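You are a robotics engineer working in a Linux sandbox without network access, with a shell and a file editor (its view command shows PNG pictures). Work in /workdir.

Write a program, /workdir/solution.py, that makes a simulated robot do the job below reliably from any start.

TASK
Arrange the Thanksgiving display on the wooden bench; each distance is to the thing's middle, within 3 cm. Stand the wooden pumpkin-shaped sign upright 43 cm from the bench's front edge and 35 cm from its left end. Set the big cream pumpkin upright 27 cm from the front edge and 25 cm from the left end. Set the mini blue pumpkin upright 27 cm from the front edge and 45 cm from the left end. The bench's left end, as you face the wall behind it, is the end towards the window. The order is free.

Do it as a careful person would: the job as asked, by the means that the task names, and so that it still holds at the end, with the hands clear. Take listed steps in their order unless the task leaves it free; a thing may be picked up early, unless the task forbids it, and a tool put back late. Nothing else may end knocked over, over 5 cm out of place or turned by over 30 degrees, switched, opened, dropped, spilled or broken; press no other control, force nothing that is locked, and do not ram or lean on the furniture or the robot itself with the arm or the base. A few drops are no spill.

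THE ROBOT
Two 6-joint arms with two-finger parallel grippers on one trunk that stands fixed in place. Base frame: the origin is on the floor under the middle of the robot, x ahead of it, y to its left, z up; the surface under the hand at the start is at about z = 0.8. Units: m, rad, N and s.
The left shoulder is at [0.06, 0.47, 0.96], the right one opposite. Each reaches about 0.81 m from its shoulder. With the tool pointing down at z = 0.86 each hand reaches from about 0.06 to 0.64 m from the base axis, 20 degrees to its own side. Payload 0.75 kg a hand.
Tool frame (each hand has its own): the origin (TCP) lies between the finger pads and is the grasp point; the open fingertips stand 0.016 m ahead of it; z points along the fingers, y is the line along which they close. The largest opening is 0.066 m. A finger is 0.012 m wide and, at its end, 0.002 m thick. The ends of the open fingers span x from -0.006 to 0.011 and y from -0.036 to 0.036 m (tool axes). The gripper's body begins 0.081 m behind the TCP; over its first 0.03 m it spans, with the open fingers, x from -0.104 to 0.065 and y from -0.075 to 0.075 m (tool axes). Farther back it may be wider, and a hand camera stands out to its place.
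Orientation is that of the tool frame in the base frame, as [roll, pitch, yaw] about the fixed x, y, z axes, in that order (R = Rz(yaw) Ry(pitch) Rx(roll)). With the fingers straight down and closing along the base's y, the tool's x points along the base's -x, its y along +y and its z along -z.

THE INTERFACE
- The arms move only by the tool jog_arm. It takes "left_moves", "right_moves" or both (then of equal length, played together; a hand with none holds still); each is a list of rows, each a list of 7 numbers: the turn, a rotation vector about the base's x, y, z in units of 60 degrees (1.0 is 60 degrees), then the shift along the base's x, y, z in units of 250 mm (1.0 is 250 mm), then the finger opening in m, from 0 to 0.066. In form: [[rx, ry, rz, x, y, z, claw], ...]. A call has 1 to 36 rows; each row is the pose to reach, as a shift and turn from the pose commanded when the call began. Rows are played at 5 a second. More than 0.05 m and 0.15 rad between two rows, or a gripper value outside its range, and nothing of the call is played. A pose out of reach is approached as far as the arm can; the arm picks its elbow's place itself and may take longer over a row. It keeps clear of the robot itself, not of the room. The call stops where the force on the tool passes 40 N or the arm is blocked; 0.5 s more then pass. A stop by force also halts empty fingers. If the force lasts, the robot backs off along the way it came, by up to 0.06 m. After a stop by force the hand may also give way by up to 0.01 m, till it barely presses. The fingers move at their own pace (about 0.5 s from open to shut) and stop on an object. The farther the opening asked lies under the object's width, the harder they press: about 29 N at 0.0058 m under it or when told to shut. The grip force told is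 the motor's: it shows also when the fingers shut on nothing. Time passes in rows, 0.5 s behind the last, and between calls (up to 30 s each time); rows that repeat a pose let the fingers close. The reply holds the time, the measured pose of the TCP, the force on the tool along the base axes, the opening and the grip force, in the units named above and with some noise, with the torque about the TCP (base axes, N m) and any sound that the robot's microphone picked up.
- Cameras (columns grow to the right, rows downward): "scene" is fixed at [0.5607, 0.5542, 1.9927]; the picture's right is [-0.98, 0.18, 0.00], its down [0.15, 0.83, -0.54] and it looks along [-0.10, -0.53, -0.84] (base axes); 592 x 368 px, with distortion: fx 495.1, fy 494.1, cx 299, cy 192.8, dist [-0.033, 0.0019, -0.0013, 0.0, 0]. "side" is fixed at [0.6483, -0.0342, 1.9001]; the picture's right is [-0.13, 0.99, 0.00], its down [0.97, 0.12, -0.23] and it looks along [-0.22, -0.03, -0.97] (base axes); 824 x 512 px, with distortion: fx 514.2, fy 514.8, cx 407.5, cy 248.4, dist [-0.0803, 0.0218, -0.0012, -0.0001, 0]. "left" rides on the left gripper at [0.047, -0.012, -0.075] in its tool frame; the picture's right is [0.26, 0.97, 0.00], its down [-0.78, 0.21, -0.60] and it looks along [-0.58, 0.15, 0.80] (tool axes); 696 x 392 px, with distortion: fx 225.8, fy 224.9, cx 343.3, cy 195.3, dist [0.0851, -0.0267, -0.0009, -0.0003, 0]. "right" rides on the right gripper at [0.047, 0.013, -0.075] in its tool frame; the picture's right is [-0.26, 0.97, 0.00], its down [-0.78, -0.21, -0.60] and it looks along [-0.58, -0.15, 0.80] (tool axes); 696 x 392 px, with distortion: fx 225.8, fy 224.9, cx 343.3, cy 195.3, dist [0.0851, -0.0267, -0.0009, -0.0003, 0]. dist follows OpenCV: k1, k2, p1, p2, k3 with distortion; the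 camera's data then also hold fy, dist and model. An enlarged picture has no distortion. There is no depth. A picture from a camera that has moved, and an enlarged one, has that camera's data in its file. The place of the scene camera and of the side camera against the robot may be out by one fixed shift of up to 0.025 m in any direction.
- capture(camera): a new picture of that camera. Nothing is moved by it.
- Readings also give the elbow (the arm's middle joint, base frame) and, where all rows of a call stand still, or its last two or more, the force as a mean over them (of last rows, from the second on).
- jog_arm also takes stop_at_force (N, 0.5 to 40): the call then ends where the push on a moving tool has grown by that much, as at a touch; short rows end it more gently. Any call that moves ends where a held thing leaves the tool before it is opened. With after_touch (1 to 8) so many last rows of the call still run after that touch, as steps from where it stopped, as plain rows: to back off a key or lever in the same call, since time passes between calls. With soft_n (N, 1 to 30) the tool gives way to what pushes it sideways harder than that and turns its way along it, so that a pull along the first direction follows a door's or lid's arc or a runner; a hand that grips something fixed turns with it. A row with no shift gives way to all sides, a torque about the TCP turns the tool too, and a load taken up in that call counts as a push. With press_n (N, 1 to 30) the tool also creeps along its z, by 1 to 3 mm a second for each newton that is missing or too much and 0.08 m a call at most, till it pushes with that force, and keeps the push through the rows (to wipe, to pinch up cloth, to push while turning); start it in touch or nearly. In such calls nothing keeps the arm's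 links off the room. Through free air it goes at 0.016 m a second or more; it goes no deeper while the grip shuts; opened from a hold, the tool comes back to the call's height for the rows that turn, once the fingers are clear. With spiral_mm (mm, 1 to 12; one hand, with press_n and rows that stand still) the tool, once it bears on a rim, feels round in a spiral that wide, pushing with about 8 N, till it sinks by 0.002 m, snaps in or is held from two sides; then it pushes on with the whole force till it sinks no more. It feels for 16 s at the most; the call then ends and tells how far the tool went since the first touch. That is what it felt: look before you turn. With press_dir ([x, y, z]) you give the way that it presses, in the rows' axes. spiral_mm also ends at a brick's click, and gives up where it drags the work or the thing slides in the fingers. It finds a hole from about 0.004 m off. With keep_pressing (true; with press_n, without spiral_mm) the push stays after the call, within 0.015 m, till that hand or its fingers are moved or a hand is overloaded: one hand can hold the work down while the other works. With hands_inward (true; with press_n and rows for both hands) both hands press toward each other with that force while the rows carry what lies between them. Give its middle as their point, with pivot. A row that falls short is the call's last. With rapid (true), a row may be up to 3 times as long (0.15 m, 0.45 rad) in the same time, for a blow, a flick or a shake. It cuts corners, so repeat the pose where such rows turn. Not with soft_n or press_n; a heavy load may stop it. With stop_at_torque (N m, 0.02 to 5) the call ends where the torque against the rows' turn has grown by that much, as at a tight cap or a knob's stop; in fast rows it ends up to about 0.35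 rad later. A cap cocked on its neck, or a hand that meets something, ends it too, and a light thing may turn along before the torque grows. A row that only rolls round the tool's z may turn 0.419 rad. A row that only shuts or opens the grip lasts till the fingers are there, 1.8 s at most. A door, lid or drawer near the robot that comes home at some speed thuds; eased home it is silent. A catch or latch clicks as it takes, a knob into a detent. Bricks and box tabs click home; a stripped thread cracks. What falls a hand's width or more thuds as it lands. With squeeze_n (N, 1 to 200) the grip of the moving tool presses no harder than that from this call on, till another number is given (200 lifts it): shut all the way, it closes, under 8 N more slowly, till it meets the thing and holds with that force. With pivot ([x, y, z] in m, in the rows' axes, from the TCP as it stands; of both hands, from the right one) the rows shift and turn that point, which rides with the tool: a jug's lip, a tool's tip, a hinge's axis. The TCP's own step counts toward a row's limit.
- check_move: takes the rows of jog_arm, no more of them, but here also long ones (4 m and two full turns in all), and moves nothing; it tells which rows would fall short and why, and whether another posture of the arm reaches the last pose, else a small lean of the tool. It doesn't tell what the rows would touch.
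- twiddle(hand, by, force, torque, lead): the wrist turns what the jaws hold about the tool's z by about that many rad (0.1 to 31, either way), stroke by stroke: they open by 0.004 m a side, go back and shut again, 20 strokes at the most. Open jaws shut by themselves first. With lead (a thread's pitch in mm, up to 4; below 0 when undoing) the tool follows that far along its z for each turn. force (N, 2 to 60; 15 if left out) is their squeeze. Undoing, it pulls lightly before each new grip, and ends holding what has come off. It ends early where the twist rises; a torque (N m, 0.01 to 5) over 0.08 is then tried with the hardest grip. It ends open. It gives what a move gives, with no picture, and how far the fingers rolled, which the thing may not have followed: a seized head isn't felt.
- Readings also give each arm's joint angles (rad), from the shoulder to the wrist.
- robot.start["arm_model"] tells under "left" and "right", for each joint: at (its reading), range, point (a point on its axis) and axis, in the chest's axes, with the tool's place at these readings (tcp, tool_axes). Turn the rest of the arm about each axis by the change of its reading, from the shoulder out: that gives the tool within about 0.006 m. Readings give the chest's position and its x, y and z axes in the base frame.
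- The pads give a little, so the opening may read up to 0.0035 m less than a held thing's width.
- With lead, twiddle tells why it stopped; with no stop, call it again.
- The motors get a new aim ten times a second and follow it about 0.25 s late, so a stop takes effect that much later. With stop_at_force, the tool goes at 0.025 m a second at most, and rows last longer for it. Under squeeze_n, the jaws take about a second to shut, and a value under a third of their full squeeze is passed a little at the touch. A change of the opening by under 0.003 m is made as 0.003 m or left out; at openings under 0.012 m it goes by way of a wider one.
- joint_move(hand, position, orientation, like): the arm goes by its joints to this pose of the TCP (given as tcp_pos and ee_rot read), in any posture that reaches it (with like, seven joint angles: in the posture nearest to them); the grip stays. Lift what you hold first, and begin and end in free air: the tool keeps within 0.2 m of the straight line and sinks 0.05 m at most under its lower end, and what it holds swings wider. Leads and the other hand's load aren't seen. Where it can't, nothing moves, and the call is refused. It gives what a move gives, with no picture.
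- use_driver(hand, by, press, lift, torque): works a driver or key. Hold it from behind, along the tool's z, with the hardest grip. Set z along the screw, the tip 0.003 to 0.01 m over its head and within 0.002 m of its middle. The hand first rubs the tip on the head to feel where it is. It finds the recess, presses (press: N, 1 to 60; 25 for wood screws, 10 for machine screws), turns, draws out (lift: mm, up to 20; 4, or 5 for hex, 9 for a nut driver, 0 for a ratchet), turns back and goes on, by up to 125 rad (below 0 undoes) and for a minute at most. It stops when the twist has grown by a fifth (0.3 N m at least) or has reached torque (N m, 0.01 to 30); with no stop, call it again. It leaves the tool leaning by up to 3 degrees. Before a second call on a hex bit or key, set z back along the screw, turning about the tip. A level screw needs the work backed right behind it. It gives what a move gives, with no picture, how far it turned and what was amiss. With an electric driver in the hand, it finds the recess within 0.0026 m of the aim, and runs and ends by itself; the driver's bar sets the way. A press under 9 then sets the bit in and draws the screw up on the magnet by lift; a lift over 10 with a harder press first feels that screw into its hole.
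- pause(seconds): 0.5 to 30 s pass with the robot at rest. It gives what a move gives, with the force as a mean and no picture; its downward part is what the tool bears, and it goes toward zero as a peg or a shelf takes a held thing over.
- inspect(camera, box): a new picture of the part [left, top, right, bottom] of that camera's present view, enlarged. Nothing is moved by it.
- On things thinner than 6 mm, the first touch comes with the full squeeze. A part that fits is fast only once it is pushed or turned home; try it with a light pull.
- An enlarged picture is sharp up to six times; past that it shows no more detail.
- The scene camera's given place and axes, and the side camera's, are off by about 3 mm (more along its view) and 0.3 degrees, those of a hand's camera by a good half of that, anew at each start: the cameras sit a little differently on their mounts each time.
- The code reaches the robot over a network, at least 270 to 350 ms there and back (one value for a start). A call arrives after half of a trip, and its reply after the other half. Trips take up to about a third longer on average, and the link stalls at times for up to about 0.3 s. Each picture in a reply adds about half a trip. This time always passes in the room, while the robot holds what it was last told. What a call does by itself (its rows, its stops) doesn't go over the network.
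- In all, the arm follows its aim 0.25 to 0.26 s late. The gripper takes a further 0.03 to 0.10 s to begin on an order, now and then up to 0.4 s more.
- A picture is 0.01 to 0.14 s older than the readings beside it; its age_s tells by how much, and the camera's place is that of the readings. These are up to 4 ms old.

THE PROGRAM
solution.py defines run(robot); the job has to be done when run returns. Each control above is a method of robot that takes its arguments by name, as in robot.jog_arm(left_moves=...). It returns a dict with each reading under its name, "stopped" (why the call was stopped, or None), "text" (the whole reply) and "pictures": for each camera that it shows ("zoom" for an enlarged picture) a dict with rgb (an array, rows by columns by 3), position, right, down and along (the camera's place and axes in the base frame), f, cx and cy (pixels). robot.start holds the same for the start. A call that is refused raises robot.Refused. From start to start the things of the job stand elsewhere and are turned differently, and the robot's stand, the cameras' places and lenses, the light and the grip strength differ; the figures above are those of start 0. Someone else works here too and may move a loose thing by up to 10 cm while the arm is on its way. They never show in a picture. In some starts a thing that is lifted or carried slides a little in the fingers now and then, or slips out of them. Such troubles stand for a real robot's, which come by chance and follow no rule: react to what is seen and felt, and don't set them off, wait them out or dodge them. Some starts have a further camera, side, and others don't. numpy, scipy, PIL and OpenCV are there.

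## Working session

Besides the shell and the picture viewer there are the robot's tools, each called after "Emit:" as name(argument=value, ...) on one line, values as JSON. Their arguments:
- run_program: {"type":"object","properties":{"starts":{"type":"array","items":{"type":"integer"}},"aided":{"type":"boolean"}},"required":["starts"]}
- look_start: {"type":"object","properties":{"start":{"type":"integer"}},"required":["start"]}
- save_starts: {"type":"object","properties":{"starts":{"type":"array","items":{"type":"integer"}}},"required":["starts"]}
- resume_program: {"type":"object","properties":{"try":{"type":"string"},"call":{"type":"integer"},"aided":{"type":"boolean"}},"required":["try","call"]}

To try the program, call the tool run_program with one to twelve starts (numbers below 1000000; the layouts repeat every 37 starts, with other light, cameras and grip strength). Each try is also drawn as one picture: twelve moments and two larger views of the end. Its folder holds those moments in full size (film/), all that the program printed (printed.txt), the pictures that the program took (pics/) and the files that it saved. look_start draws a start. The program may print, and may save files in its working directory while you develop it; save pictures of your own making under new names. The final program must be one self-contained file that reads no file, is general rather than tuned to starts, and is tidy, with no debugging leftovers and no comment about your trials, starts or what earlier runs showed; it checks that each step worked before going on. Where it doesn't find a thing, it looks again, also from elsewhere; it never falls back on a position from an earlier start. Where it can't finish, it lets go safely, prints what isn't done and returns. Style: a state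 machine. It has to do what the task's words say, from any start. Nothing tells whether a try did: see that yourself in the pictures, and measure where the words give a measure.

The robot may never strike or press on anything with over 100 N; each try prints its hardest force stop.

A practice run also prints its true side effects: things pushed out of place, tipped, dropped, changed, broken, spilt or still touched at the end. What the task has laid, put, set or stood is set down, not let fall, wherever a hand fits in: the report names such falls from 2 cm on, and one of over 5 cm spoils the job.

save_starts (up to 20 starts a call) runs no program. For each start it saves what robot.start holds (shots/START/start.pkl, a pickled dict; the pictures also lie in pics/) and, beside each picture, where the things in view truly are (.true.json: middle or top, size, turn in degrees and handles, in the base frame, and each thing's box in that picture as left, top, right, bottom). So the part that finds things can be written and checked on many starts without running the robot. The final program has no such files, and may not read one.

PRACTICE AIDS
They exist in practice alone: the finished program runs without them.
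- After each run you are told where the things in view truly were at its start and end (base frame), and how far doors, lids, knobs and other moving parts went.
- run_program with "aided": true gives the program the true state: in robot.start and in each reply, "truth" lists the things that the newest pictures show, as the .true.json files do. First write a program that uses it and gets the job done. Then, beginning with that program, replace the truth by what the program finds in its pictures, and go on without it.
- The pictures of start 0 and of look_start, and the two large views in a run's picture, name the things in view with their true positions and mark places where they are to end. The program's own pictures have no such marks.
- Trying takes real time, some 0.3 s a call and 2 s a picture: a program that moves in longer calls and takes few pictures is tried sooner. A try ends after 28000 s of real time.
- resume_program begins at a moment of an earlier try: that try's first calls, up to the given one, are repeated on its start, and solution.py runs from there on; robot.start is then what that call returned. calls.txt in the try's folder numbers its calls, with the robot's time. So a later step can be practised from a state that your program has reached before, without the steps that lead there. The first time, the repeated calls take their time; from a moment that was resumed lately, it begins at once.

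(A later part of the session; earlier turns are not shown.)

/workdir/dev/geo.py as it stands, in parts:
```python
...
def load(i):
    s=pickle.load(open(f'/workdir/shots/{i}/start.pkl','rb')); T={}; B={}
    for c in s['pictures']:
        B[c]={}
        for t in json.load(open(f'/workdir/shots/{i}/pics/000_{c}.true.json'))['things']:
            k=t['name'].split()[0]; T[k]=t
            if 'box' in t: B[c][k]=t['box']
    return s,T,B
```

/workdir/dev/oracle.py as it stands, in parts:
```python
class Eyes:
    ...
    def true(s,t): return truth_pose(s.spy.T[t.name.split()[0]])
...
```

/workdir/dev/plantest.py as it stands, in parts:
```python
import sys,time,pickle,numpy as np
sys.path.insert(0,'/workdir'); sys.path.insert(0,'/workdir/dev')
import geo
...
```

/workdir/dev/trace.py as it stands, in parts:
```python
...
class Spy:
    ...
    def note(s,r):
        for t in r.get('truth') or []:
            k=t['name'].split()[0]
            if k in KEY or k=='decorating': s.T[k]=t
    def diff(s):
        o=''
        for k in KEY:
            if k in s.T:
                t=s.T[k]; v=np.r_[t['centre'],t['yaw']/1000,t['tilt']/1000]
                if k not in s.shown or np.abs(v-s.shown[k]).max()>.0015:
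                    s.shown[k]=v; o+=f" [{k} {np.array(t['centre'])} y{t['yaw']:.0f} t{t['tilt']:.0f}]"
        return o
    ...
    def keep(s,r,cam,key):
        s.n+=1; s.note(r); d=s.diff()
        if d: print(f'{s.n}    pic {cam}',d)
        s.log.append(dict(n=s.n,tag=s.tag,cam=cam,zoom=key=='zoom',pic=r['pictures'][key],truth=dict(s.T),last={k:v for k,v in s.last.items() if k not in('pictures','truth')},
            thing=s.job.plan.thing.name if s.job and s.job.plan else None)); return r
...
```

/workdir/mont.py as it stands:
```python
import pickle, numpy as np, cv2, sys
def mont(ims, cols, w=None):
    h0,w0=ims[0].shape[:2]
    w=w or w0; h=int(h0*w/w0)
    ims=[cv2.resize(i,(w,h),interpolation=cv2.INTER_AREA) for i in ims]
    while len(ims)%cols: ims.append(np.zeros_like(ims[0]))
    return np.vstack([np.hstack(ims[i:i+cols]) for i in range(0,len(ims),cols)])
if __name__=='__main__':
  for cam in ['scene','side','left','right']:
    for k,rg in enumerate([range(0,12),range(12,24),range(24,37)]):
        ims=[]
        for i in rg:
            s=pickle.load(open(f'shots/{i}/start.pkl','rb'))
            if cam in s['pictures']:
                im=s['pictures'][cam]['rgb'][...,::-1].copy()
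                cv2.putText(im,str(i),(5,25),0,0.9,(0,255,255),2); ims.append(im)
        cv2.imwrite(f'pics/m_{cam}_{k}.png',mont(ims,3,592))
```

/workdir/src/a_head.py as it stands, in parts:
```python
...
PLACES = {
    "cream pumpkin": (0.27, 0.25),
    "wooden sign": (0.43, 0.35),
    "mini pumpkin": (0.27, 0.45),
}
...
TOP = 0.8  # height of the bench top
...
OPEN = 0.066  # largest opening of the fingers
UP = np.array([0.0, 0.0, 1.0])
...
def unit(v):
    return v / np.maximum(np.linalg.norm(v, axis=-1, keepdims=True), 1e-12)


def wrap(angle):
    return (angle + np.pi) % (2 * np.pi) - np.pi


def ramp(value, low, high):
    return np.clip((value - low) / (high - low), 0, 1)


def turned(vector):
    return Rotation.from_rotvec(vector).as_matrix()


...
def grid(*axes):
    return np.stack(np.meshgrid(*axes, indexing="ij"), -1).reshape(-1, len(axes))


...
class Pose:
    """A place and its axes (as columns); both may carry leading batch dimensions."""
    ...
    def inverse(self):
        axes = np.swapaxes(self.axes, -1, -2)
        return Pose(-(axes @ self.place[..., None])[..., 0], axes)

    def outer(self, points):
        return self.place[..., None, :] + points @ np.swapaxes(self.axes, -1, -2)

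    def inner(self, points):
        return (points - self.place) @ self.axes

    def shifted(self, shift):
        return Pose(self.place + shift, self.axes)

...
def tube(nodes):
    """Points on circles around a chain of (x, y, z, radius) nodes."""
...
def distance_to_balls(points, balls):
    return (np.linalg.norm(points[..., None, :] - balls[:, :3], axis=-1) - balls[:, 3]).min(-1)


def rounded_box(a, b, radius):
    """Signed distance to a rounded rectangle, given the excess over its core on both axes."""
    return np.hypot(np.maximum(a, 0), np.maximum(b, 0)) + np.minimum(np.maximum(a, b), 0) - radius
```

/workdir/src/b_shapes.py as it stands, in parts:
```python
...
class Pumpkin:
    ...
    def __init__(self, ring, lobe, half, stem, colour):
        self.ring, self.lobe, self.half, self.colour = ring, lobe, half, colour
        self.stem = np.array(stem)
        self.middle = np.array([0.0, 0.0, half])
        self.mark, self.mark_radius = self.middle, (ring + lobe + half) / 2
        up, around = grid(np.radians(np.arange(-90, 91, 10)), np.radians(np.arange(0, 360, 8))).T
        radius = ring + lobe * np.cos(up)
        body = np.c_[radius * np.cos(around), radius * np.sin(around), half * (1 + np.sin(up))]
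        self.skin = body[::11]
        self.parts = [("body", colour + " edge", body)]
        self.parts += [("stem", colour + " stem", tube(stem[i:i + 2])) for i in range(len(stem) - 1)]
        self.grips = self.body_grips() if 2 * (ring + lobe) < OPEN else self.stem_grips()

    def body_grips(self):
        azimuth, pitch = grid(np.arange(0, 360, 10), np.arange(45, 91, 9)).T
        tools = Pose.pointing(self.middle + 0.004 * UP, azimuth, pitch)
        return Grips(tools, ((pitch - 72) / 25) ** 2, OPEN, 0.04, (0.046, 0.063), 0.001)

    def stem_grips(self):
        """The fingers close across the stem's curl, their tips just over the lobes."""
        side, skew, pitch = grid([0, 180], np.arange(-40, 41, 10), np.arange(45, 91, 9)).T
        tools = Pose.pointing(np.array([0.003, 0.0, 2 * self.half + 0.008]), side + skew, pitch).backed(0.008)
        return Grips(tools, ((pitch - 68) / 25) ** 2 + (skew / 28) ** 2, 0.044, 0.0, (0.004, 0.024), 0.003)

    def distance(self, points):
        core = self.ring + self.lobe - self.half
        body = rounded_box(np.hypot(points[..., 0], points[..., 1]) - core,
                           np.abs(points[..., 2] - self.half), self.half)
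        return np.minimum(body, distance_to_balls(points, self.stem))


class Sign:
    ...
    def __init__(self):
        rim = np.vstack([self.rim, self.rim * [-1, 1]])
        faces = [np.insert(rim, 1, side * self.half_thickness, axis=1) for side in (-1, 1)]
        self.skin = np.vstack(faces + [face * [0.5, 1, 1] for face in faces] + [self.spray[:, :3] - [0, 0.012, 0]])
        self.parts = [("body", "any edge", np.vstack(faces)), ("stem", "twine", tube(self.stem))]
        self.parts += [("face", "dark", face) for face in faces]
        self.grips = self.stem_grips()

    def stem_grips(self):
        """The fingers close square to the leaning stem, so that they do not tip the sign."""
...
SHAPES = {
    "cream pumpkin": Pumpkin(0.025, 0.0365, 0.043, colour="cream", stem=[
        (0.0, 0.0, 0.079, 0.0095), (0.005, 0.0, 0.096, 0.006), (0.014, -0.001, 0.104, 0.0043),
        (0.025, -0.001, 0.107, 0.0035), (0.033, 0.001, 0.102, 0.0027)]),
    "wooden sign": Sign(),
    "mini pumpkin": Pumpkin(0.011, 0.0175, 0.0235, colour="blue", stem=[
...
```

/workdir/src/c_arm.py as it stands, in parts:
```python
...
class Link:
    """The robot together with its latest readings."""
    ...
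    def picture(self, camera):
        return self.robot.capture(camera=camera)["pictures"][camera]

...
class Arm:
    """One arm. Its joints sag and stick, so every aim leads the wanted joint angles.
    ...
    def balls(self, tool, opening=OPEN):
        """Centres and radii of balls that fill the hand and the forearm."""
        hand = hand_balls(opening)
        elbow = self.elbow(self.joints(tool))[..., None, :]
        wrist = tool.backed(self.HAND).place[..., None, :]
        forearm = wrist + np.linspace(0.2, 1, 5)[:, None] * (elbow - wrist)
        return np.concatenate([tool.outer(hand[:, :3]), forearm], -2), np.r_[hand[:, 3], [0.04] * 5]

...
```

```bash
cd /workdir && head -125 runs/009_start1/printed.txt | cut -c1-230
```

```text
1 6s survey L [0.3   0.558 1.101] w66.0 F4 Fz3    [cream [0.321 0.02  0.856] y-36 t0] [mini [ 0.34  -0.174  0.83 ] y137 t0] [wooden [ 0.637 -0.164  0.922] y0 t1]
2 9s survey R [ 0.298 -0.561  1.1  ] w66.0 F5 Fz4   
PLAN cream pumpkin left final=True pitch 63 az -126>-116 rel 180 D 0.503 to [0.47 0.22] yaw 64
11 19s approach L [0.299 0.558 1.1  ] w43.7 F1 Fz1   
12 27s approach L [0.309 0.099 1.097] w43.7 F10 Fz4   
15 32s align L [0.348 0.06  0.981] w43.7 F7 Fz-4    [cream [0.292 0.1   0.856] y-36 t0]
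17 37s withdraw L [0.373 0.093 1.071] w43.7 F15 Fz-8   
19 40s withdraw L [0.334 0.127 1.101] w43.7 F12 Fz6   
20 48s park L [0.296 0.558 1.103] w43.7 F4 Fz3   
PLAN cream pumpkin left final=True pitch 72 az 54>49 rel 0 D 0.492 to [0.47 0.22] yaw 49
25 59s approach L [0.296 0.558 1.103] w43.7 F2 Fz2   
26 65s approach L [0.255 0.137 1.097] w43.7 F5 Fz3   
29 70s align L [0.276 0.077 0.987] w43.7 F7 Fz0   
31 73s align L [0.282 0.089 0.943] w43.7 F7 Fz0   
33 76s align L [0.289 0.097 0.922] w43.7 F12 Fz-4   
35 79s align L [0.293 0.099 0.904] w43.7 F1 Fz0   
36 81s align L [0.293 0.101 0.899] w43.7 F5 Fz-3   
37 83s align L [0.292 0.101 0.9  ] w43.7 F13 Fz-1   
39 87s take L [0.29  0.099 0.904] w0.0 F2 Fz1    [cream [0.297 0.097 0.856] y-35 t0]
41 91s release L [0.292 0.101 0.904] w44.4 F5 Fz2   
43 95s withdraw L [0.276 0.078 0.997] w44.4 F3 Fz-3   
45 99s withdraw L [0.252 0.137 1.101] w44.4 F9 Fz-6   
46 105s park L [0.3   0.558 1.103] w44.4 F4 Fz-2   
PLAN cream pumpkin left final=True pitch 72 az 55>50 rel 0 D 0.493 to [0.47 0.22] yaw 50
49 115s approach L [0.3   0.558 1.103] w44.4 F3 Fz-1   
50 121s approach L [0.256 0.139 1.096] w44.4 F2 Fz-1   
53 126s align L [0.281 0.076 0.989] w44.4 F2 Fz-0   
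55 129s align L [0.29  0.086 0.945] w44.4 F2 Fz-2   
57 132s align L [0.293 0.093 0.921] w44.4 F16 Fz-5   
59 135s align L [0.3   0.097 0.9  ] w44.4 F3 Fz-2   
60 137s align L [0.298 0.098 0.902] w44.4 F9 Fz1   
62 140s take L [0.297 0.097 0.905] w0.0 F3 Fz0    [cream [0.302 0.094 0.856] y-34 t0]
64 144s release L [0.297 0.098 0.905] w44.0 F4 Fz1   
66 149s withdraw L [0.282 0.076 0.995] w44.0 F11 Fz-6   
68 153s withdraw L [0.258 0.138 1.103] w44.0 F12 Fz-8   
69 159s park L [0.297 0.559 1.104] w44.0 F6 Fz5   
PLAN cream pumpkin left final=True pitch 72 az -124>-114 rel -180 D 0.494 to [0.47 0.22] yaw 66
72 168s approach L [0.297 0.559 1.103] w44.0 F2 Fz2   
73 176s approach L [0.32  0.125 1.097] w44.0 F5 Fz-0   
76 181s align L [0.318 0.124 0.988] w44.0 F3 Fz-3   
78 184s align L [0.313 0.109 0.946] w44.0 F3 Fz-2   
80 187s align L [0.308 0.105 0.92 ] w44.0 F7 Fz-2   
82 190s align L [0.305 0.098 0.902] w44.0 F4 Fz-1   
84 194s take L [0.305 0.098 0.902] w19.6 F4 Fz-1    [cream [0.304 0.092 0.856] y-35 t1]
86 197s lift L [0.304 0.098 0.912] w19.6 F7 Fz-6    [cream [0.304 0.094 0.866] y-35 t1]
87 199s lift L [0.306 0.099 0.917] w19.6 F5 Fz-4    [cream [0.305 0.094 0.871] y-34 t1]
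89 202s carry L [0.331 0.115 0.919] w19.6 F6 Fz-4    [cream [0.331 0.11  0.874] y-31 t0]
91 206s carry L [0.385 0.163 0.919] w11.7 F16 Fz-8    [cream [0.386 0.158 0.862] y-27 t3]
93 211s carry L [0.471 0.225 0.916] w11.7 F17 Fz-7    [cream [0.472 0.222 0.859] y-23 t3]
95 214s set_down L [0.474 0.225 0.914] w11.7 F3 Fz-2    [cream [0.474 0.221 0.857] y-24 t2]
96 216s set_down L [0.476 0.226 0.913] w11.9 F11 Fz8    [cream [0.475 0.222 0.856] y-24 t0]
97 218s set_down L [0.476 0.226 0.913] w11.9 F17 Fz12   
98 220s set_down L [0.467 0.223 0.914] w11.9 F10 Fz-2    [cream [0.467 0.22  0.857] y-24 t2]
100 224s release L [0.467 0.223 0.914] w43.9 F2 Fz1    [cream [0.469 0.221 0.856] y-25 t0]
102 228s withdraw L [0.48  0.247 1.004] w43.9 F7 Fz1   
104 232s withdraw L [0.421 0.269 1.099] w43.9 F19 Fz10   
105 240s park L [0.298 0.56  1.105] w43.9 F4 Fz2   
PLAN wooden sign right final=False pitch 32 az 20>20 rel 20 D 0.517 to [0.42 0.  ] yaw 0
110 246s approach R [ 0.299 -0.56   1.099] w55.9 F3 Fz1   
111 252s approach R [ 0.555 -0.17   1.098] w55.9 F6 Fz-4   
114 256s align R [ 0.553 -0.172  1.069] w55.9 F9 Fz-3   
116 259s align R [ 0.59  -0.162  1.049] w55.9 F2 Fz-1   
118 261s align R [ 0.61  -0.155  1.032] w55.9 F3 Fz-2    [mini [0.93  0.028 0.83 ] y158 t0]
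120 264s align R [ 0.627 -0.152  1.025] w55.9 F8 Fz2   
121 266s align R [ 0.627 -0.151  1.02 ] w55.9 F9 Fz-3   
122 268s align R [ 0.628 -0.15   1.024] w55.9 F10 Fz1   
124 272s take R [ 0.629 -0.153  1.022] w22.6 F5 Fz0    [wooden [ 0.637 -0.152  0.922] y1 t1]
126 276s lift R [ 0.629 -0.153  1.029] w21.8 F11 Fz-6    [wooden [ 0.633 -0.146  0.927] y3 t5]
127 278s lift R [ 0.63  -0.151  1.035] w21.8 F13 Fz-2    [wooden [ 0.636 -0.146  0.933] y4 t5]
128 280s lift R [ 0.628 -0.151  1.03 ] w21.8 F10 Fz-10    [wooden [ 0.633 -0.146  0.928] y4 t5]
130 285s carry R [ 0.542 -0.091  1.039] w21.8 F13 Fz-6    [mini [ 0.34  -0.174  0.83 ] y137 t0] [wooden [ 0.544 -0.082  0.935] y4 t6]
132 289s carry R [ 0.475 -0.046  1.04 ] w21.8 F8 Fz-7    [wooden [ 0.475 -0.038  0.935] y5 t6]
134 293s carry R [ 0.431 -0.016  1.045] w21.8 F7 Fz-6    [wooden [ 0.43  -0.006  0.939] y5 t7]
136 296s carry R [ 0.409 -0.001  1.038] w21.8 F7 Fz-6    [wooden [0.408 0.009 0.933] y5 t7]
138 299s set_down R [ 0.41  -0.001  1.033] w21.8 F6 Fz-3    [wooden [0.408 0.009 0.927] y5 t7]
139 301s set_down R [0.408 0.002 1.032] w21.8 F9 Fz-5    [wooden [0.408 0.01  0.927] y6 t5]
140 304s set_down R [ 0.408 -0.     1.032] w21.8 F11 Fz-2   
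141 305s set_down R [ 0.408 -0.002  1.032] w21.8 F14 Fz-7    [wooden [0.408 0.008 0.926] y4 t7]
143 309s release R [ 0.411 -0.003  1.034] w56.1 F4 Fz-2    [wooden [0.401 0.015 0.922] y5 t2]
145 313s withdraw R [ 0.339 -0.02   1.093] w55.9 F2 Fz-1    [wooden [0.401 0.018 0.922] y5 t1]
147 316s withdraw R [ 0.339 -0.02   1.098] w55.9 F4 Fz-1   
148 323s park R [ 0.299 -0.559  1.106] w55.9 F4 Fz-2   
PLAN wooden sign left final=True pitch 32 az -28>-23 rel -33 D 0.523 to [0.628 0.129] yaw 10
153 328s approach L [0.297 0.56  1.104] w55.9 F1 Fz1   
154 336s approach L [0.319 0.056 1.098] w55.9 F4 Fz-1   
157 339s align L [0.317 0.056 1.07 ] w55.9 F4 Fz-2   
159 342s align L [0.356 0.045 1.048] w55.9 F1 Fz-1   
161 345s align L [0.373 0.035 1.033] w55.9 F3 Fz0   
163 348s align L [0.39  0.032 1.022] w55.9 F2 Fz-2   
165 352s take L [0.391 0.032 1.023] w23.5 F2 Fz0    [wooden [0.402 0.002 0.922] y3 t1]
167 355s lift L [0.391 0.031 1.028] w22.3 F12 Fz-10    [wooden [ 0.398 -0.003  0.926] y0 t3]
168 357s lift L [0.391 0.031 1.032] w21.8 F12 Fz-7    [wooden [ 0.392 -0.007  0.93 ] y-2 t6]
169 359s lift L [0.391 0.031 1.038] w21.8 F15 Fz-4    [wooden [ 0.394 -0.007  0.937] y-2 t6]
171 362s carry L [0.413 0.041 1.044] w21.8 F7 Fz-7    [wooden [0.415 0.002 0.943] y-1 t6]
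173 365s carry L [0.458 0.06  1.04 ] w21.8 F9 Fz-7    [wooden [0.461 0.023 0.937] y1 t6]
175 370s carry L [0.527 0.087 1.039] w21.8 F15 Fz-9    [wooden [0.53  0.053 0.933] y3 t7]
177 374s carry L [0.619 0.126 1.036] w21.8 F8 Fz-7    [mini [0.93  0.028 0.83 ] y158 t0] [wooden [0.624 0.095 0.931] y4 t6]
179 377s set_down L [0.62  0.125 1.036] w21.8 F10 Fz-2    [wooden [0.626 0.093 0.93 ] y4 t6]
180 379s set_down L [0.618 0.122 1.035] w21.8 F8 Fz-4    [wooden [0.624 0.092 0.929] y4 t5]
181 382s set_down L [0.617 0.124 1.034] w21.8 F15 Fz4   
182 383s set_down L [0.616 0.125 1.034] w21.8 F9 Fz-4   
184 387s release L [0.619 0.13  1.035] w55.8 F1 Fz-1    [wooden [0.62  0.09  0.922] y5 t0]
186 391s withdraw L [0.547 0.148 1.095] w55.6 F7 Fz2    [mini [ 0.34  -0.174  0.83 ] y137 t0] [wooden [0.62  0.087 0.922] y5 t1]
188 394s withdraw L [0.547 0.149 1.096] w55.6 F4 Fz-0   
189 401s park L [0.298 0.56  1.108] w55.6 F9 Fz-6   
PLAN wooden sign left final=True pitch 32 az -28>-23 rel -33 D 0.528 to [0.628 0.129] yaw 10
194 406s approach L [0.298 0.56  1.108] w55.6 F6 Fz-2   
195 413s approach L [0.538 0.125 1.095] w55.6 F1 Fz-1   
198 416s align L [0.538 0.125 1.072] w55.6 F9 Fz3   
200 419s align L [0.573 0.113 1.044] w55.6 F10 Fz2    [mini [0.93  0.028 0.83 ] y158 t0]
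202 422s align L [0.594 0.106 1.035] w55.6 F3 Fz-2   
204 425s align L [0.609 0.099 1.022] w55.6 F16 Fz-6   
206 428s take L [0.61  0.101 1.023] w23.5 F13 Fz0    [wooden [0.619 0.079 0.922] y6 t4]
208 431s lift L [0.61  0.101 1.028] w22.3 F9 Fz-1    [wooden [0.615 0.071 0.927] y5 t3]
209 433s lift L [0.609 0.097 1.035] w21.6 F19 Fz-1    [wooden [0.612 0.064 0.933] y3 t6]
210 435s lift L [0.61  0.101 1.033] w21.6 F11 Fz-6    [wooden [0.612 0.069 0.931] y3 t5]
212 438s carry L [0.621 0.126 1.032] w21.6 F16 Fz-10    [wooden [0.625 0.092 0.931] y8 t7]
214 441s set_down L [0.62  0.126 1.032] w21.6 F11 Fz-11   
215 443s set_down L [0.62  0.126 1.032] w21.8 F15 Fz-6   
216 446s set_down L [0.62  0.126 1.032] w21.6 F8 Fz-2   
217 447s set_down L [0.62  0.127 1.034] w21.6 F20 Fz-13   
219 451s release L [0.623 0.128 1.042] w55.6 F6 Fz-5    [cream [0.448 0.231 0.856] y-28 t0] [wooden [0.593 0.209 0.88 ] y23 t76]
221 455s withdraw L [0.548 0.146 1.11 ] w55.6 F16 Fz6    [mini [ 0.34  -0.174  0.83 ] y137 t0]
223 458s withdraw L [0.548 0.146 1.11 ] w55.6 F13 Fz5   
224 465s park L [0.299 0.56  1.103] w55.6 F8 Fz7   
```

View /workdir/runs/009_start1/film.png

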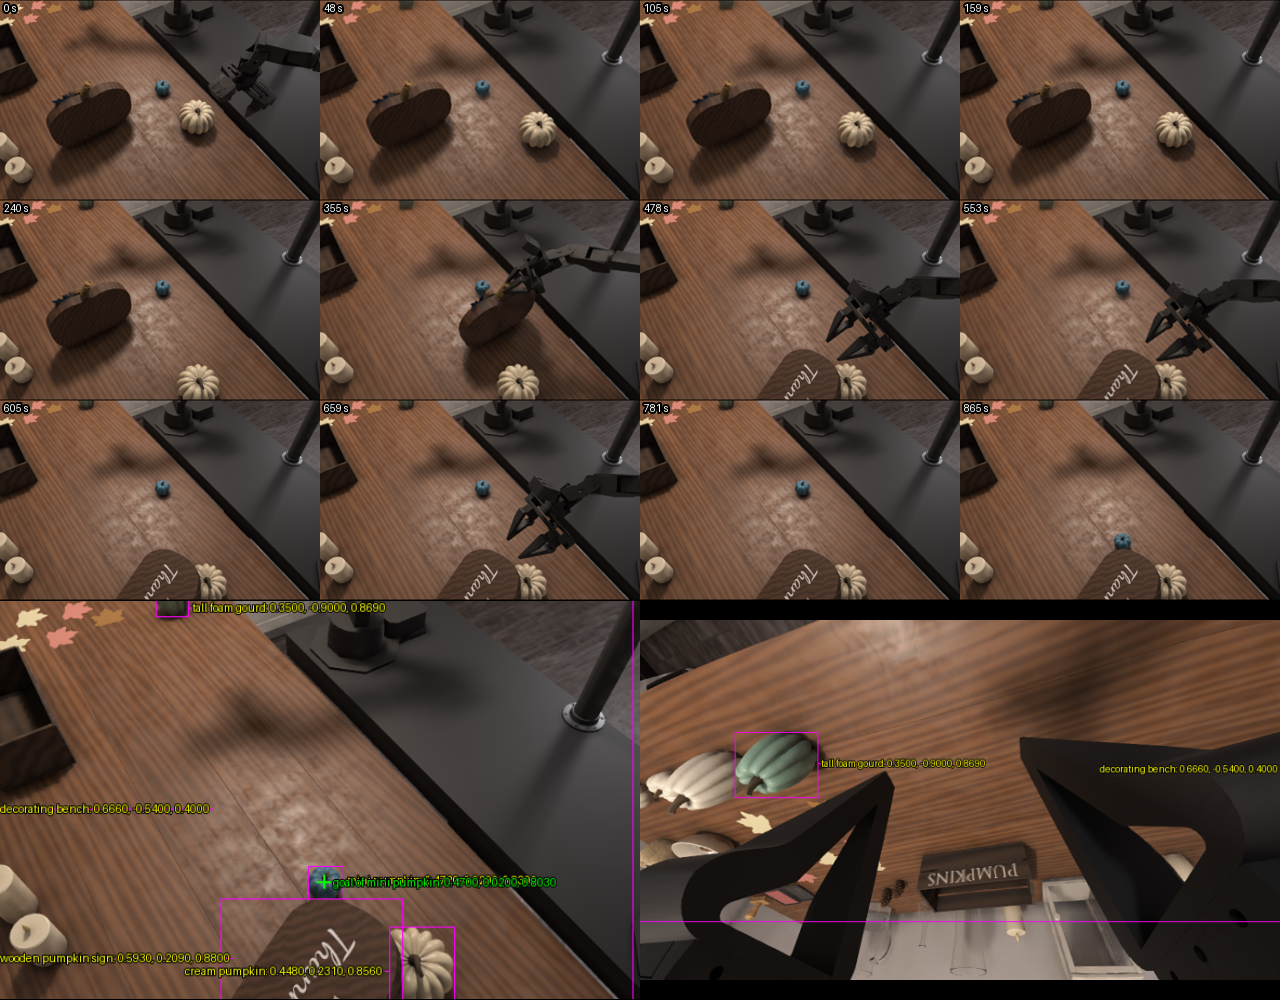

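```bash
cd /workdir && sed -i "s/if k in KEY or k=='decorating': s.T\[k\]=t/if (k in KEY and t['centre'][0]<.87) or k=='decorating': s.T[k]=t/" dev/trace.py && cat > src/d1_view.py <<'EOF'


# ---------------------------------------------------------------------------- pictures

class Unknown:
    """A pose that may be off by a shift and a turn, with their standard deviations."""

    def __init__(self, pose, shift, turn):
        self.prior = pose
        self.sigma = np.r_[np.ones(3) * shift, np.ones(3) * np.radians(turn)] + 1e-7
        self.delta = np.zeros(6)

    @staticmethod
    def standing(pose, turn=30):
        return Unknown(pose, [0.1, 0.1, 0], [0, 0, turn])

    @property
    def pose(self):
        return Pose(self.prior.place + self.delta[:3], turned(self.delta[3:]) @ self.prior.axes)


def camera_pose(picture):
    axes = np.array([picture["right"], picture["down"], picture["along"]]).T
    return Pose(np.array(picture["position"]), Rotation.from_matrix(axes).as_matrix())


class View:
    """A picture, the mount that its camera rides on, and what hides parts of it."""

    def __init__(self, picture, mount):
        self.mount = mount
        self.lens = mount.prior.inverse() @ camera_pose(picture)
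        self.focal = np.array([picture["f"], picture.get("fy", picture["f"])])
        self.centre = np.array([picture["cx"], picture["cy"]])
        self.distortion = np.array(picture.get("dist", np.zeros(5)))
        red, green, blue = cv2.split(np.log(cv2.GaussianBlur(picture["rgb"].astype(np.float32), (0, 0), 0.8) + 4))
        self.colour = np.dstack([red - green, green - blue, (red + green + blue) / 3])
        self.size = np.array(red.shape[::-1])
        self.free = np.ones(red.shape, np.uint8)
        self.channels = {}

    @property
    def camera(self):
        return self.mount.pose @ self.lens

    def pixels(self, local):
        """Projects points that are given in the camera's axes."""
        flat = local[..., :2] / np.maximum(local[..., 2:], 1e-3)
        k1, k2, p1, p2, _ = self.distortion
        square = np.minimum((flat ** 2).sum(-1, keepdims=True), 3.2)
        bent = flat * (1 + k1 * square + k2 * square ** 2 + 2 * flat.clip(-2, 2) @ [[p2], [p1]]) + square * [p2, p1]
        return (self.centre + self.focal * bent).clip(-9000, 9000)

    def project(self, points):
        return self.pixels(self.camera.inner(points))

    def scale(self, points):
        """Pixels for each metre at these points."""
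        return self.focal[0] / np.maximum(self.camera.inner(points)[..., 2], 0.02)

    def sample(self, image, pixels):
        flat = pixels.reshape(-1, pixels.shape[-2], 2).astype(np.float32)
        return cv2.remap(image, flat, None, cv2.INTER_LINEAR).reshape(pixels.shape[:-1] + image.shape[2:])

    def shows(self, pixels):
        return (self.sample(self.free, pixels) > 0) & ((pixels > 1) & (pixels < self.size - 2)).all(-1)

    def hide_arm(self, arm):
        centres, radii = arm.balls(arm.tool, arm.opening)
        upper = np.linspace(centres[-1], arm.shoulder, 8)
        centres, radii = np.vstack([centres, upper]), np.r_[radii, [0.04] * 8]
        for pixel, radius in zip(self.project(centres), (radii + 0.015) * self.scale(centres)):
            cv2.circle(self.free, tuple(int(p) for p in pixel), int(radius), 0, -1)

    def hide_fingers(self, opening):
        sections = [(0.016, -0.006, 0.009, 0.004), (-0.02, -0.012, 0.014, 0.02), (-0.045, -0.018, 0.024, 0.035),
                    (-0.064, -0.02, 0.026, 0.04)]
        for side in (-1, 1):
            corners = np.array([(x, side * (opening / 2 + y), z) for z, low, high, thick in sections
                                for x in (low, high) for y in (-0.0005, thick)])
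            edges = np.linspace(corners[:, None], corners[None], 8).reshape(-1, 3)
            cv2.fillConvexPoly(self.free, cv2.convexHull(self.pixels(self.lens.inner(edges)).astype(np.int32)), 0)
        self.free = cv2.erode(self.free, np.ones((5, 5), np.uint8))

    def wood_colour(self):
        """The bench's colour in this camera, which all other colours are judged against."""
        pixels = self.project(grid(np.arange(0.24, 0.8, 0.01), np.arange(-0.7, 0.3, 0.01), [TOP]))
        return np.median(self.sample(self.colour, pixels)[self.shows(pixels)], axis=0)

    def develop(self, wood):
        red, green, light = cv2.split((self.colour - wood).astype(np.float32))
        yellow = green - red
        self.channels = {
            "blue": ramp(-red, 0.33, 0.45) * ramp(yellow, 0.02, 0.1),
            "cream": ramp(yellow, 0.04, 0.1) * ramp(-red, 0.05, 0.12) * ramp(red, -0.42, -0.34) * ramp(light, -0.7, -0.3),
            "twine": ramp(yellow, 0.08, 0.18) * ramp(red, -0.22, -0.12) * ramp(light, -1.6, -1.1),
            "blue edge": -2 * red,
            "cream edge": 2 * (yellow - red) + 0.7 * light,
            "twine edge": 4 * yellow,
            "wood edge": 3.5 * np.minimum(red, 0),
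            "dark edge": -1.5 * light,
            "any edge": 2 * light,
        }

    def blob_scores(self, channel, centres, radius):
        """How well a ball of that colour and size fits at each of the centres."""
        pixels, size = self.project(centres), radius * self.scale(centres)
        sums = cv2.integral(np.dstack([self.channels[channel] * self.free, self.free]).astype(np.float64))

        def boxed(half):
            x0, y0 = np.round(pixels - half[:, None]).clip(0, self.size).astype(int).T
            x1, y1 = np.round(pixels + half[:, None] + 1).clip(0, self.size).astype(int).T
            return (sums[y1, x1] - sums[y0, x1] - sums[y1, x0] + sums[y0, x0]).T

        core, middle, wide = boxed(0.75 * size), boxed(1.15 * size), boxed(1.7 * size)
        ring = wide - middle
        return core[0] / np.maximum(core[1], 0.4 * (1.5 * size) ** 2) - ring[0] / np.maximum(ring[1], size ** 2)


@dataclass
class Outline:
    """Points of a body's outline, each with the plane through the camera in which it was seen."""
    view: View
    body: Unknown
    points: np.ndarray  # in the body's axes
    planes: np.ndarray  # normals, in the camera's axes
    weights: np.ndarray  # 1 for a clear edge, 0 for none

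    def errors(self):
        """Each point's distance from its plane, and the noise to be expected in it."""
        local = self.view.camera.inner(self.body.pose.outer(self.points))
        return (local * self.planes).sum(-1), np.hypot(0.0008, 0.5 * local[:, 2] / self.view.focal[0])

    def support(self):
        errors, noise = self.errors()
        return self.weights / (1 + (errors / (2.5 * noise)) ** 2)


def contour(view, pose, cloud, count):
    """Points spread along the outline of a convex point set, with outward picture directions."""
    local = view.camera.inner(pose.outer(cloud))
    cloud, local = cloud[local[:, 2] > 0.02], local[local[:, 2] > 0.02]
    if len(cloud) < 8:
        return np.zeros((0, 3)), np.zeros((0, 2))
    flat = local[:, :2] / local[:, 2:]
    order = cv2.convexHull((1000 * flat).astype(np.float32), returnPoints=False)[:, 0]
    order = np.r_[order, order[0]]
    steps = np.diff(flat[order], axis=0)
    run = np.r_[0, np.cumsum(np.linalg.norm(steps, axis=1) * local[order[1:], 2])]
    where = np.interp((np.arange(count) + 0.5) / count * run[-1], run, np.arange(len(run)))
    edge, share = where.astype(int), (where % 1)[:, None]
    return (1 - share) * cloud[order[edge]] + share * cloud[order[edge + 1]], unit(steps[edge, ::-1] * [1, -1])


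def unhidden(view, points, blockers, margin):
    """Which points have a free line of sight past the blockers, given as (distance function, pose)."""
    rays = unit(view.camera.place - points)
    along = np.minimum(np.arange(0.012, 0.34, 0.016), np.linalg.norm(view.camera.place - points, axis=1)[:, None])
    samples = points[:, None] + along[..., None] * rays[:, None]
    free = np.ones(len(points), bool)
    for distance, pose in blockers:
        free &= distance(pose.inner(samples)).min(-1) > margin
    return free


def find_edges(view, body, points, outward, channel, reach):
    """Searches across the outline, up to `reach` metres, for the step in the channel."""
    local = view.camera.inner(body.pose.outer(points))
    pixels, scale = view.pixels(local), view.focal[0] / np.maximum(local[:, 2], 0.02)
    pace = np.maximum(0.75, reach * scale / 8)[:, None]
    along = np.linspace(-12, 12, 25) * pace
    spots = pixels[:, None] + along[..., None] * outward[:, None]
    values, shown = view.sample(view.channels[channel], spots), view.shows(spots)
    steps = (values[:, :-4] + values[:, 1:-3] - values[:, 3:-1] - values[:, 4:]) / 2
    steps = (np.abs(steps) if channel == "any edge" else steps) * (shown[:, :-4] & shown[:, 4:])
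    nearness = np.exp(-0.5 * (along[:, 2:-2] / np.maximum(1.5, reach * scale)[:, None]) ** 2)
    best = np.argmax((np.minimum(steps, 1) + 0.1 * steps)[:, 1:-1] * nearness[:, 1:-1], axis=1) + 1
    before, peak, after = (steps[np.arange(len(best)), best + k] for k in (-1, 0, 1))
    offset = best - 10 + np.clip((after - before) / np.maximum(2 * (2 * peak - before - after), 1e-6), -1, 1)
    flat = local[:, :2] / local[:, 2:] + offset[:, None] * pace * outward / view.focal
    planes = unit(np.c_[outward, -(flat * outward).sum(-1)])
    seen = shown[:, 9:16].all(1) & (local[:, 2] > 0.02)
    return Outline(view, body, points[seen], planes[seen], ramp(peak, 0.12, 0.5)[seen])


def adjust(outlines, unknowns):
    """Moves the unknown poses until the outlines fit their pictures, discounting stray points."""
    slots = {id(unknown): slice(6 * i, 6 * i + 6) for i, unknown in enumerate(unknowns)}
    sigma = np.concatenate([unknown.sigma for unknown in unknowns])
    for slack in (30, 8, 4, 2.5, 2.5):
        matrix = np.diag(sigma ** -2.0)
        pull = -matrix @ np.concatenate([unknown.delta for unknown in unknowns])
        for outline in outlines:
            errors, noise = outline.errors()
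            points = outline.body.pose.outer(outline.points)
            normals = outline.planes @ outline.view.camera.axes.T
            slopes = np.zeros((len(points), len(sigma)))
            for unknown, sign in ((outline.body, 1), (outline.view.mount, -1)):
                if id(unknown) in slots:
                    slopes[:, slots[id(unknown)]] = sign * np.c_[normals, np.cross(points - unknown.pose.place, normals)]
            weights = 0.25 * outline.weights / (noise ** 2 + (errors / slack) ** 2)
            matrix += slopes.T @ (weights[:, None] * slopes)
            pull -= slopes.T @ (weights * errors)
        step = sigma * np.linalg.solve(sigma[:, None] * matrix * sigma, sigma * pull)
        for unknown in unknowns:
            unknown.delta = unknown.delta + step[slots[id(unknown)]]
EOF
python3 - <<'EOF'
p='/workdir/src/b_shapes.py'; s=open(p).read()
s=s.replace('''        self.parts = [("body", colour + " edge", body)]
        self.parts += [("stem", colour + " stem", tube(stem[i:i + 2])) for i in range(len(stem) - 1)]
''','''        self.body = body
''')
s=s.replace('''    def distance(self, points):
        core = self.ring + self.lobe - self.half
        body = rounded_box(np.hypot(points[..., 0], points[..., 1]) - core,
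                           np.abs(points[..., 2] - self.half), self.half)
        return np.minimum(body, distance_to_balls(points, self.stem))
''','''    def body_distance(self, points):
        core = self.ring + self.lobe - self.half
        return rounded_box(np.hypot(points[..., 0], points[..., 1]) - core,
                           np.abs(points[..., 2] - self.half), self.half)

    def distance(self, points):
        return np.minimum(self.body_distance(points), distance_to_balls(points, self.stem))

    def contours(self, view, pose):
        """The outlines to look for, as (points, outward picture directions, channel)."""
        found = [(*contour(view, pose, self.body, 60), self.colour + " edge")]
        if self.by_stem:
            points, outward = flanks(view, pose, self.stem, 16)
            front = unhidden(view, pose.outer(points), [(self.body_distance, pose)], 0)
            found.append((points[front], outward[front], "dark edge"))
        return found
''')
s=s.replace('''        self.grips = self.body_grips() if 2 * (ring + lobe) < OPEN else self.stem_grips()
''','''        self.by_stem = 2 * (ring + lobe) > OPEN
        self.grips = self.stem_grips() if self.by_stem else self.body_grips()
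''')
s=s.replace('''        self.parts = [("body", "any edge", np.vstack(faces)), ("stem", "twine", tube(self.stem))]
        self.parts += [("face", "dark", face) for face in faces]
''','''        self.faces, self.twine = faces, tube(self.stem)
''')
s=s.replace('''    def distance(self, points):
        profile = rounded_box(np.abs(points[..., 0]) - 0.075, np.abs(points[..., 2] - 0.1) - 0.035, 0.065)
        slab = rounded_box(profile, np.abs(points[..., 1]) - self.half_thickness, 0)
        return np.minimum(slab, distance_to_balls(points, np.vstack([self.stem, self.spray])))
''','''    def body_distance(self, points):
        profile = rounded_box(np.abs(points[..., 0]) - 0.075, np.abs(points[..., 2] - 0.1) - 0.035, 0.065)
        return rounded_box(profile, np.abs(points[..., 1]) - self.half_thickness, 0)

    def distance(self, points):
        return np.minimum(self.body_distance(points), distance_to_balls(points, np.vstack([self.stem, self.spray])))

    def contours(self, view, pose):
        """The outlines to look for, as (points, outward picture directions, channel)."""
        found = [(*contour(view, pose, self.twine, 40), "twine edge")]
        points, outward = contour(view, pose, np.vstack(self.faces), 90)
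        bare = distance_to_balls(points, np.vstack([self.stem, self.spray])) > 0.012
        found.append((points[bare], outward[bare], "any edge"))
        across = pose.inner(view.camera.place - 0.1 * UP)
        if abs(across[1]) > 0.12 * np.linalg.norm(across):
            points, outward = contour(view, pose, self.faces[int(across[1] > 0)], 70)
            bare = distance_to_balls(points, np.vstack([self.stem, self.spray])) > 0.012
            found.append((points[bare], outward[bare], "dark edge"))
        return found
''')
open(p,'w').write(s)
p='/workdir/src/d1_view.py'; s=open(p).read()
s=s.replace('''def unhidden(''','''def flanks(view, pose, nodes, count):
    """Points on both flanks of a bent tube, with outward picture directions."""
    where = np.linspace(0.3, len(nodes) - 1, count)
    chain = np.stack([np.interp(where, np.arange(len(nodes)), column) for column in nodes.T], -1)
    sight = unit(chain[:, :3] - pose.inner(view.camera.place))
    across = unit(np.cross(np.gradient(chain[:, :3], axis=0), sight))
    points = np.vstack([chain[:, :3] + side * chain[:, 3:] * across for side in (-1, 1)])
    centres = view.project(pose.outer(np.tile(chain[:, :3], (2, 1))))
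    return points, unit(view.project(pose.outer(points)) - centres)


def unhidden(''')
open(p,'w').write(s)
EOF
cat > src/d2_sight.py <<'EOF'


# ------------------------------------------------------------------- finding the things

WORK_AREA = grid(np.arange(0.16, 0.8, 0.004), np.arange(-0.72, 0.5, 0.004))


def trace(view, shape, body, reach, blockers=()):
    """The shape's outlines near where the body's pose puts them."""
    outlines = []
    for points, outward, channel in shape.contours(view, body.pose):
        free = unhidden(view, body.pose.outer(points), blockers, 0.003)
        if free.any():
            outlines.append(find_edges(view, body, points[free], outward[free], channel, reach))
    return outlines


def support(outlines):
    """The share of the visible outline that lies on edges, lowered if little of it is visible."""
    shares = np.concatenate([outline.support() for outline in outlines] + [[]])
    return shares.sum() / (len(shares) + 12)


def fit(views, shape, body, reaches, blockers=()):
    """Draws the body onto the edges in the views; returns the last outlines."""
    for reach in reaches:
        outlines = [outline for view in views for outline in trace(view, shape, body, reach, blockers)]
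        adjust(outlines, [body])
    return outlines


def best_heading(views, shape, pose, headings, blockers=()):
    """Turns the shape about its mark to the heading that the edges bear out best."""
    mark = pose.outer(shape.mark[None])[0]
    poses = Pose.standing(mark[0], mark[1], headings)
    poses = poses.shifted(-poses.axes @ (shape.mark * [1, 1, 0]))
    scores = [support([outline for view in views
                       for outline in trace(view, shape, Unknown.standing(poses[i]), 0.003, blockers)])
              for i in range(len(headings))]
    return poses[int(np.argmax(scores))]


def blobs(view, shape, count, near=None, radius=np.inf):
    """The likeliest places of the shape's mark, going by colour and size."""
    spots = WORK_AREA if near is None else WORK_AREA[np.linalg.norm(WORK_AREA - near[:2], axis=1) < radius]
    centres = np.c_[spots, np.full(len(spots), TOP + shape.mark[2])]
    scores = view.blob_scores(shape.colour, centres, shape.mark_radius)
    found = []
    while len(found) < count and scores.max(initial=0) > 0.2:
        found.append(centres[np.argmax(scores)])
        scores[np.linalg.norm(centres - found[-1], axis=1) < 2 * shape.mark_radius] = 0
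    return found
EOF
cat > dev/lib.py <<'EOF'
import sys,time,pickle,glob,numpy as np,cv2
sys.path.insert(0,'/workdir'); sys.path.insert(0,'/workdir/dev')
import geo
from mont import mont
for f in sorted(glob.glob('/workdir/src/[a-f]*.py')): exec(compile(open(f).read(),f,'exec'))
np.set_printoptions(precision=1,suppress=True,linewidth=220)
KEY={'cream':90,'mini':30,'wooden':0}
NAME={n.split()[0]:n for n in PLACES}
def truth_pose(t):
    k=t['name'].split()[0]; yaw=np.radians(t['yaw']+KEY[k]); P=Pose.standing(t['centre'][0],t['centre'][1],yaw)
    return P.shifted(P.axes@[0,.013,0]) if k=='wooden' else P
def load(i):
    import json
    s=pickle.load(open(f'/workdir/shots/{i}/start.pkl','rb')); T={}
    for c in s['pictures']:
        for t in json.load(open(f'/workdir/shots/{i}/pics/000_{c}.true.json'))['things']:
            if t['centre'][0]<.87: T[t['name'].split()[0]]=t
    return s,T
class Still:
    def __init__(s,r): s.start=r
def mkview(pic,cam,reading,wood=None):
    link=Link(Still(reading)); arms={h:Arm(link,h) for h in ('left','right')}
    if cam in arms:
        v=View(pic,Unknown(arms[cam].tool,.008,3)); v.hide_fingers(arms[cam].opening)
    else:
        v=View(pic,Unknown(camera_pose(pic),.012,.3))
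        for a in arms.values(): v.hide_arm(a)
    v.wood=v.wood_colour() if wood is None else wood; v.develop(v.wood); v.rgb=pic['rgb']; return v
def draw(v,outlines,centre=None,rad=None,size=300,text='',gain=1.5):
    im=np.clip(v.rgb[...,::-1]*gain,0,255).astype(np.uint8); im[v.free==0]=im[v.free==0]//2+np.uint8([40,0,40])
    if centre is None: k=size/im.shape[1]; o=np.zeros(2); sz=(size,int(im.shape[0]*k))
    else:
        c=v.project(centre[None])[0]; r=rad*v.scale(centre[None])[0]; k=size/(2*r); o=c-r; sz=(size,size)
    im=cv2.warpAffine(im,np.array([[k,0,-k*o[0]],[0,k,-k*o[1]]]),sz,flags=cv2.INTER_CUBIC)
    for ol in outlines:
        if ol.view is not v: continue
        for p,s in zip((v.project(ol.body.pose.outer(ol.points))-o)*k,ol.support()):
            cv2.circle(im,(int(p[0]*4),int(p[1]*4)),5,(0,int(255*s),int(255*(1-s))),-1,cv2.LINE_AA,2)
    cv2.putText(im,text,(3,14),0,.45,(0,255,255),1,cv2.LINE_AA); return im
STARTS=list(range(40))+list(range(1000,1010))+list(range(501010,501015))+list(range(901015,901020))
EOF
cat > dev/t1.py <<'EOF'
exec(open('/workdir/dev/lib.py').read())
k=sys.argv[1]; shape=SHAPES[NAME[k]]; ims=[]
for i in STARTS[int(sys.argv[2]):int(sys.argv[3])]:
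    st,T=load(i)
    for cam in ('scene','side'):
        v=mkview(st['pictures'][cam],cam,st); tp=truth_pose(T[k]); res=[]
        for c in blobs(v,shape,3):
            P=Pose.standing(c[0],c[1],0.)
            if k!='wooden':
                b=Unknown.standing(P,0); fit([v],shape,b,[.012,.005]); P=b.pose
            if k!='mini': P=best_heading([v],shape,P,np.radians(np.arange(0,360,6 if k=='wooden' else 12)))
            b=Unknown.standing(P); ol=fit([v],shape,b,[.008,.004,.003]); res.append((support(ol),b.pose,ol))
        if not res: ims.append(draw(v,[],tp.place+shape.middle,.17 if k=='wooden' else shape.mark_radius*1.9,220,f'{i} {cam} none')); continue
        res.sort(key=lambda r:-r[0]); s,P,ol=res[0]; e=(P.place-tp.place)[:2]*1e3; dy=np.degrees(wrap(P.yaw-tp.yaw))
        ims.append(draw(v,ol,tp.place+shape.middle,.17 if k=='wooden' else shape.mark_radius*1.9,220,f'{i} {s:.2f}/{res[1][0] if len(res)>1 else 0:.2f} {e[0]:.0f},{e[1]:.0f} y{dy:.0f}'))
cv2.imwrite('/workdir/pics/z.png',mont(ims,8))
EOF
time python3 dev/t1.py wooden 0 20
```

```text
real	0m8.151s
user	0m8.061s
sys	0m0.188s
```

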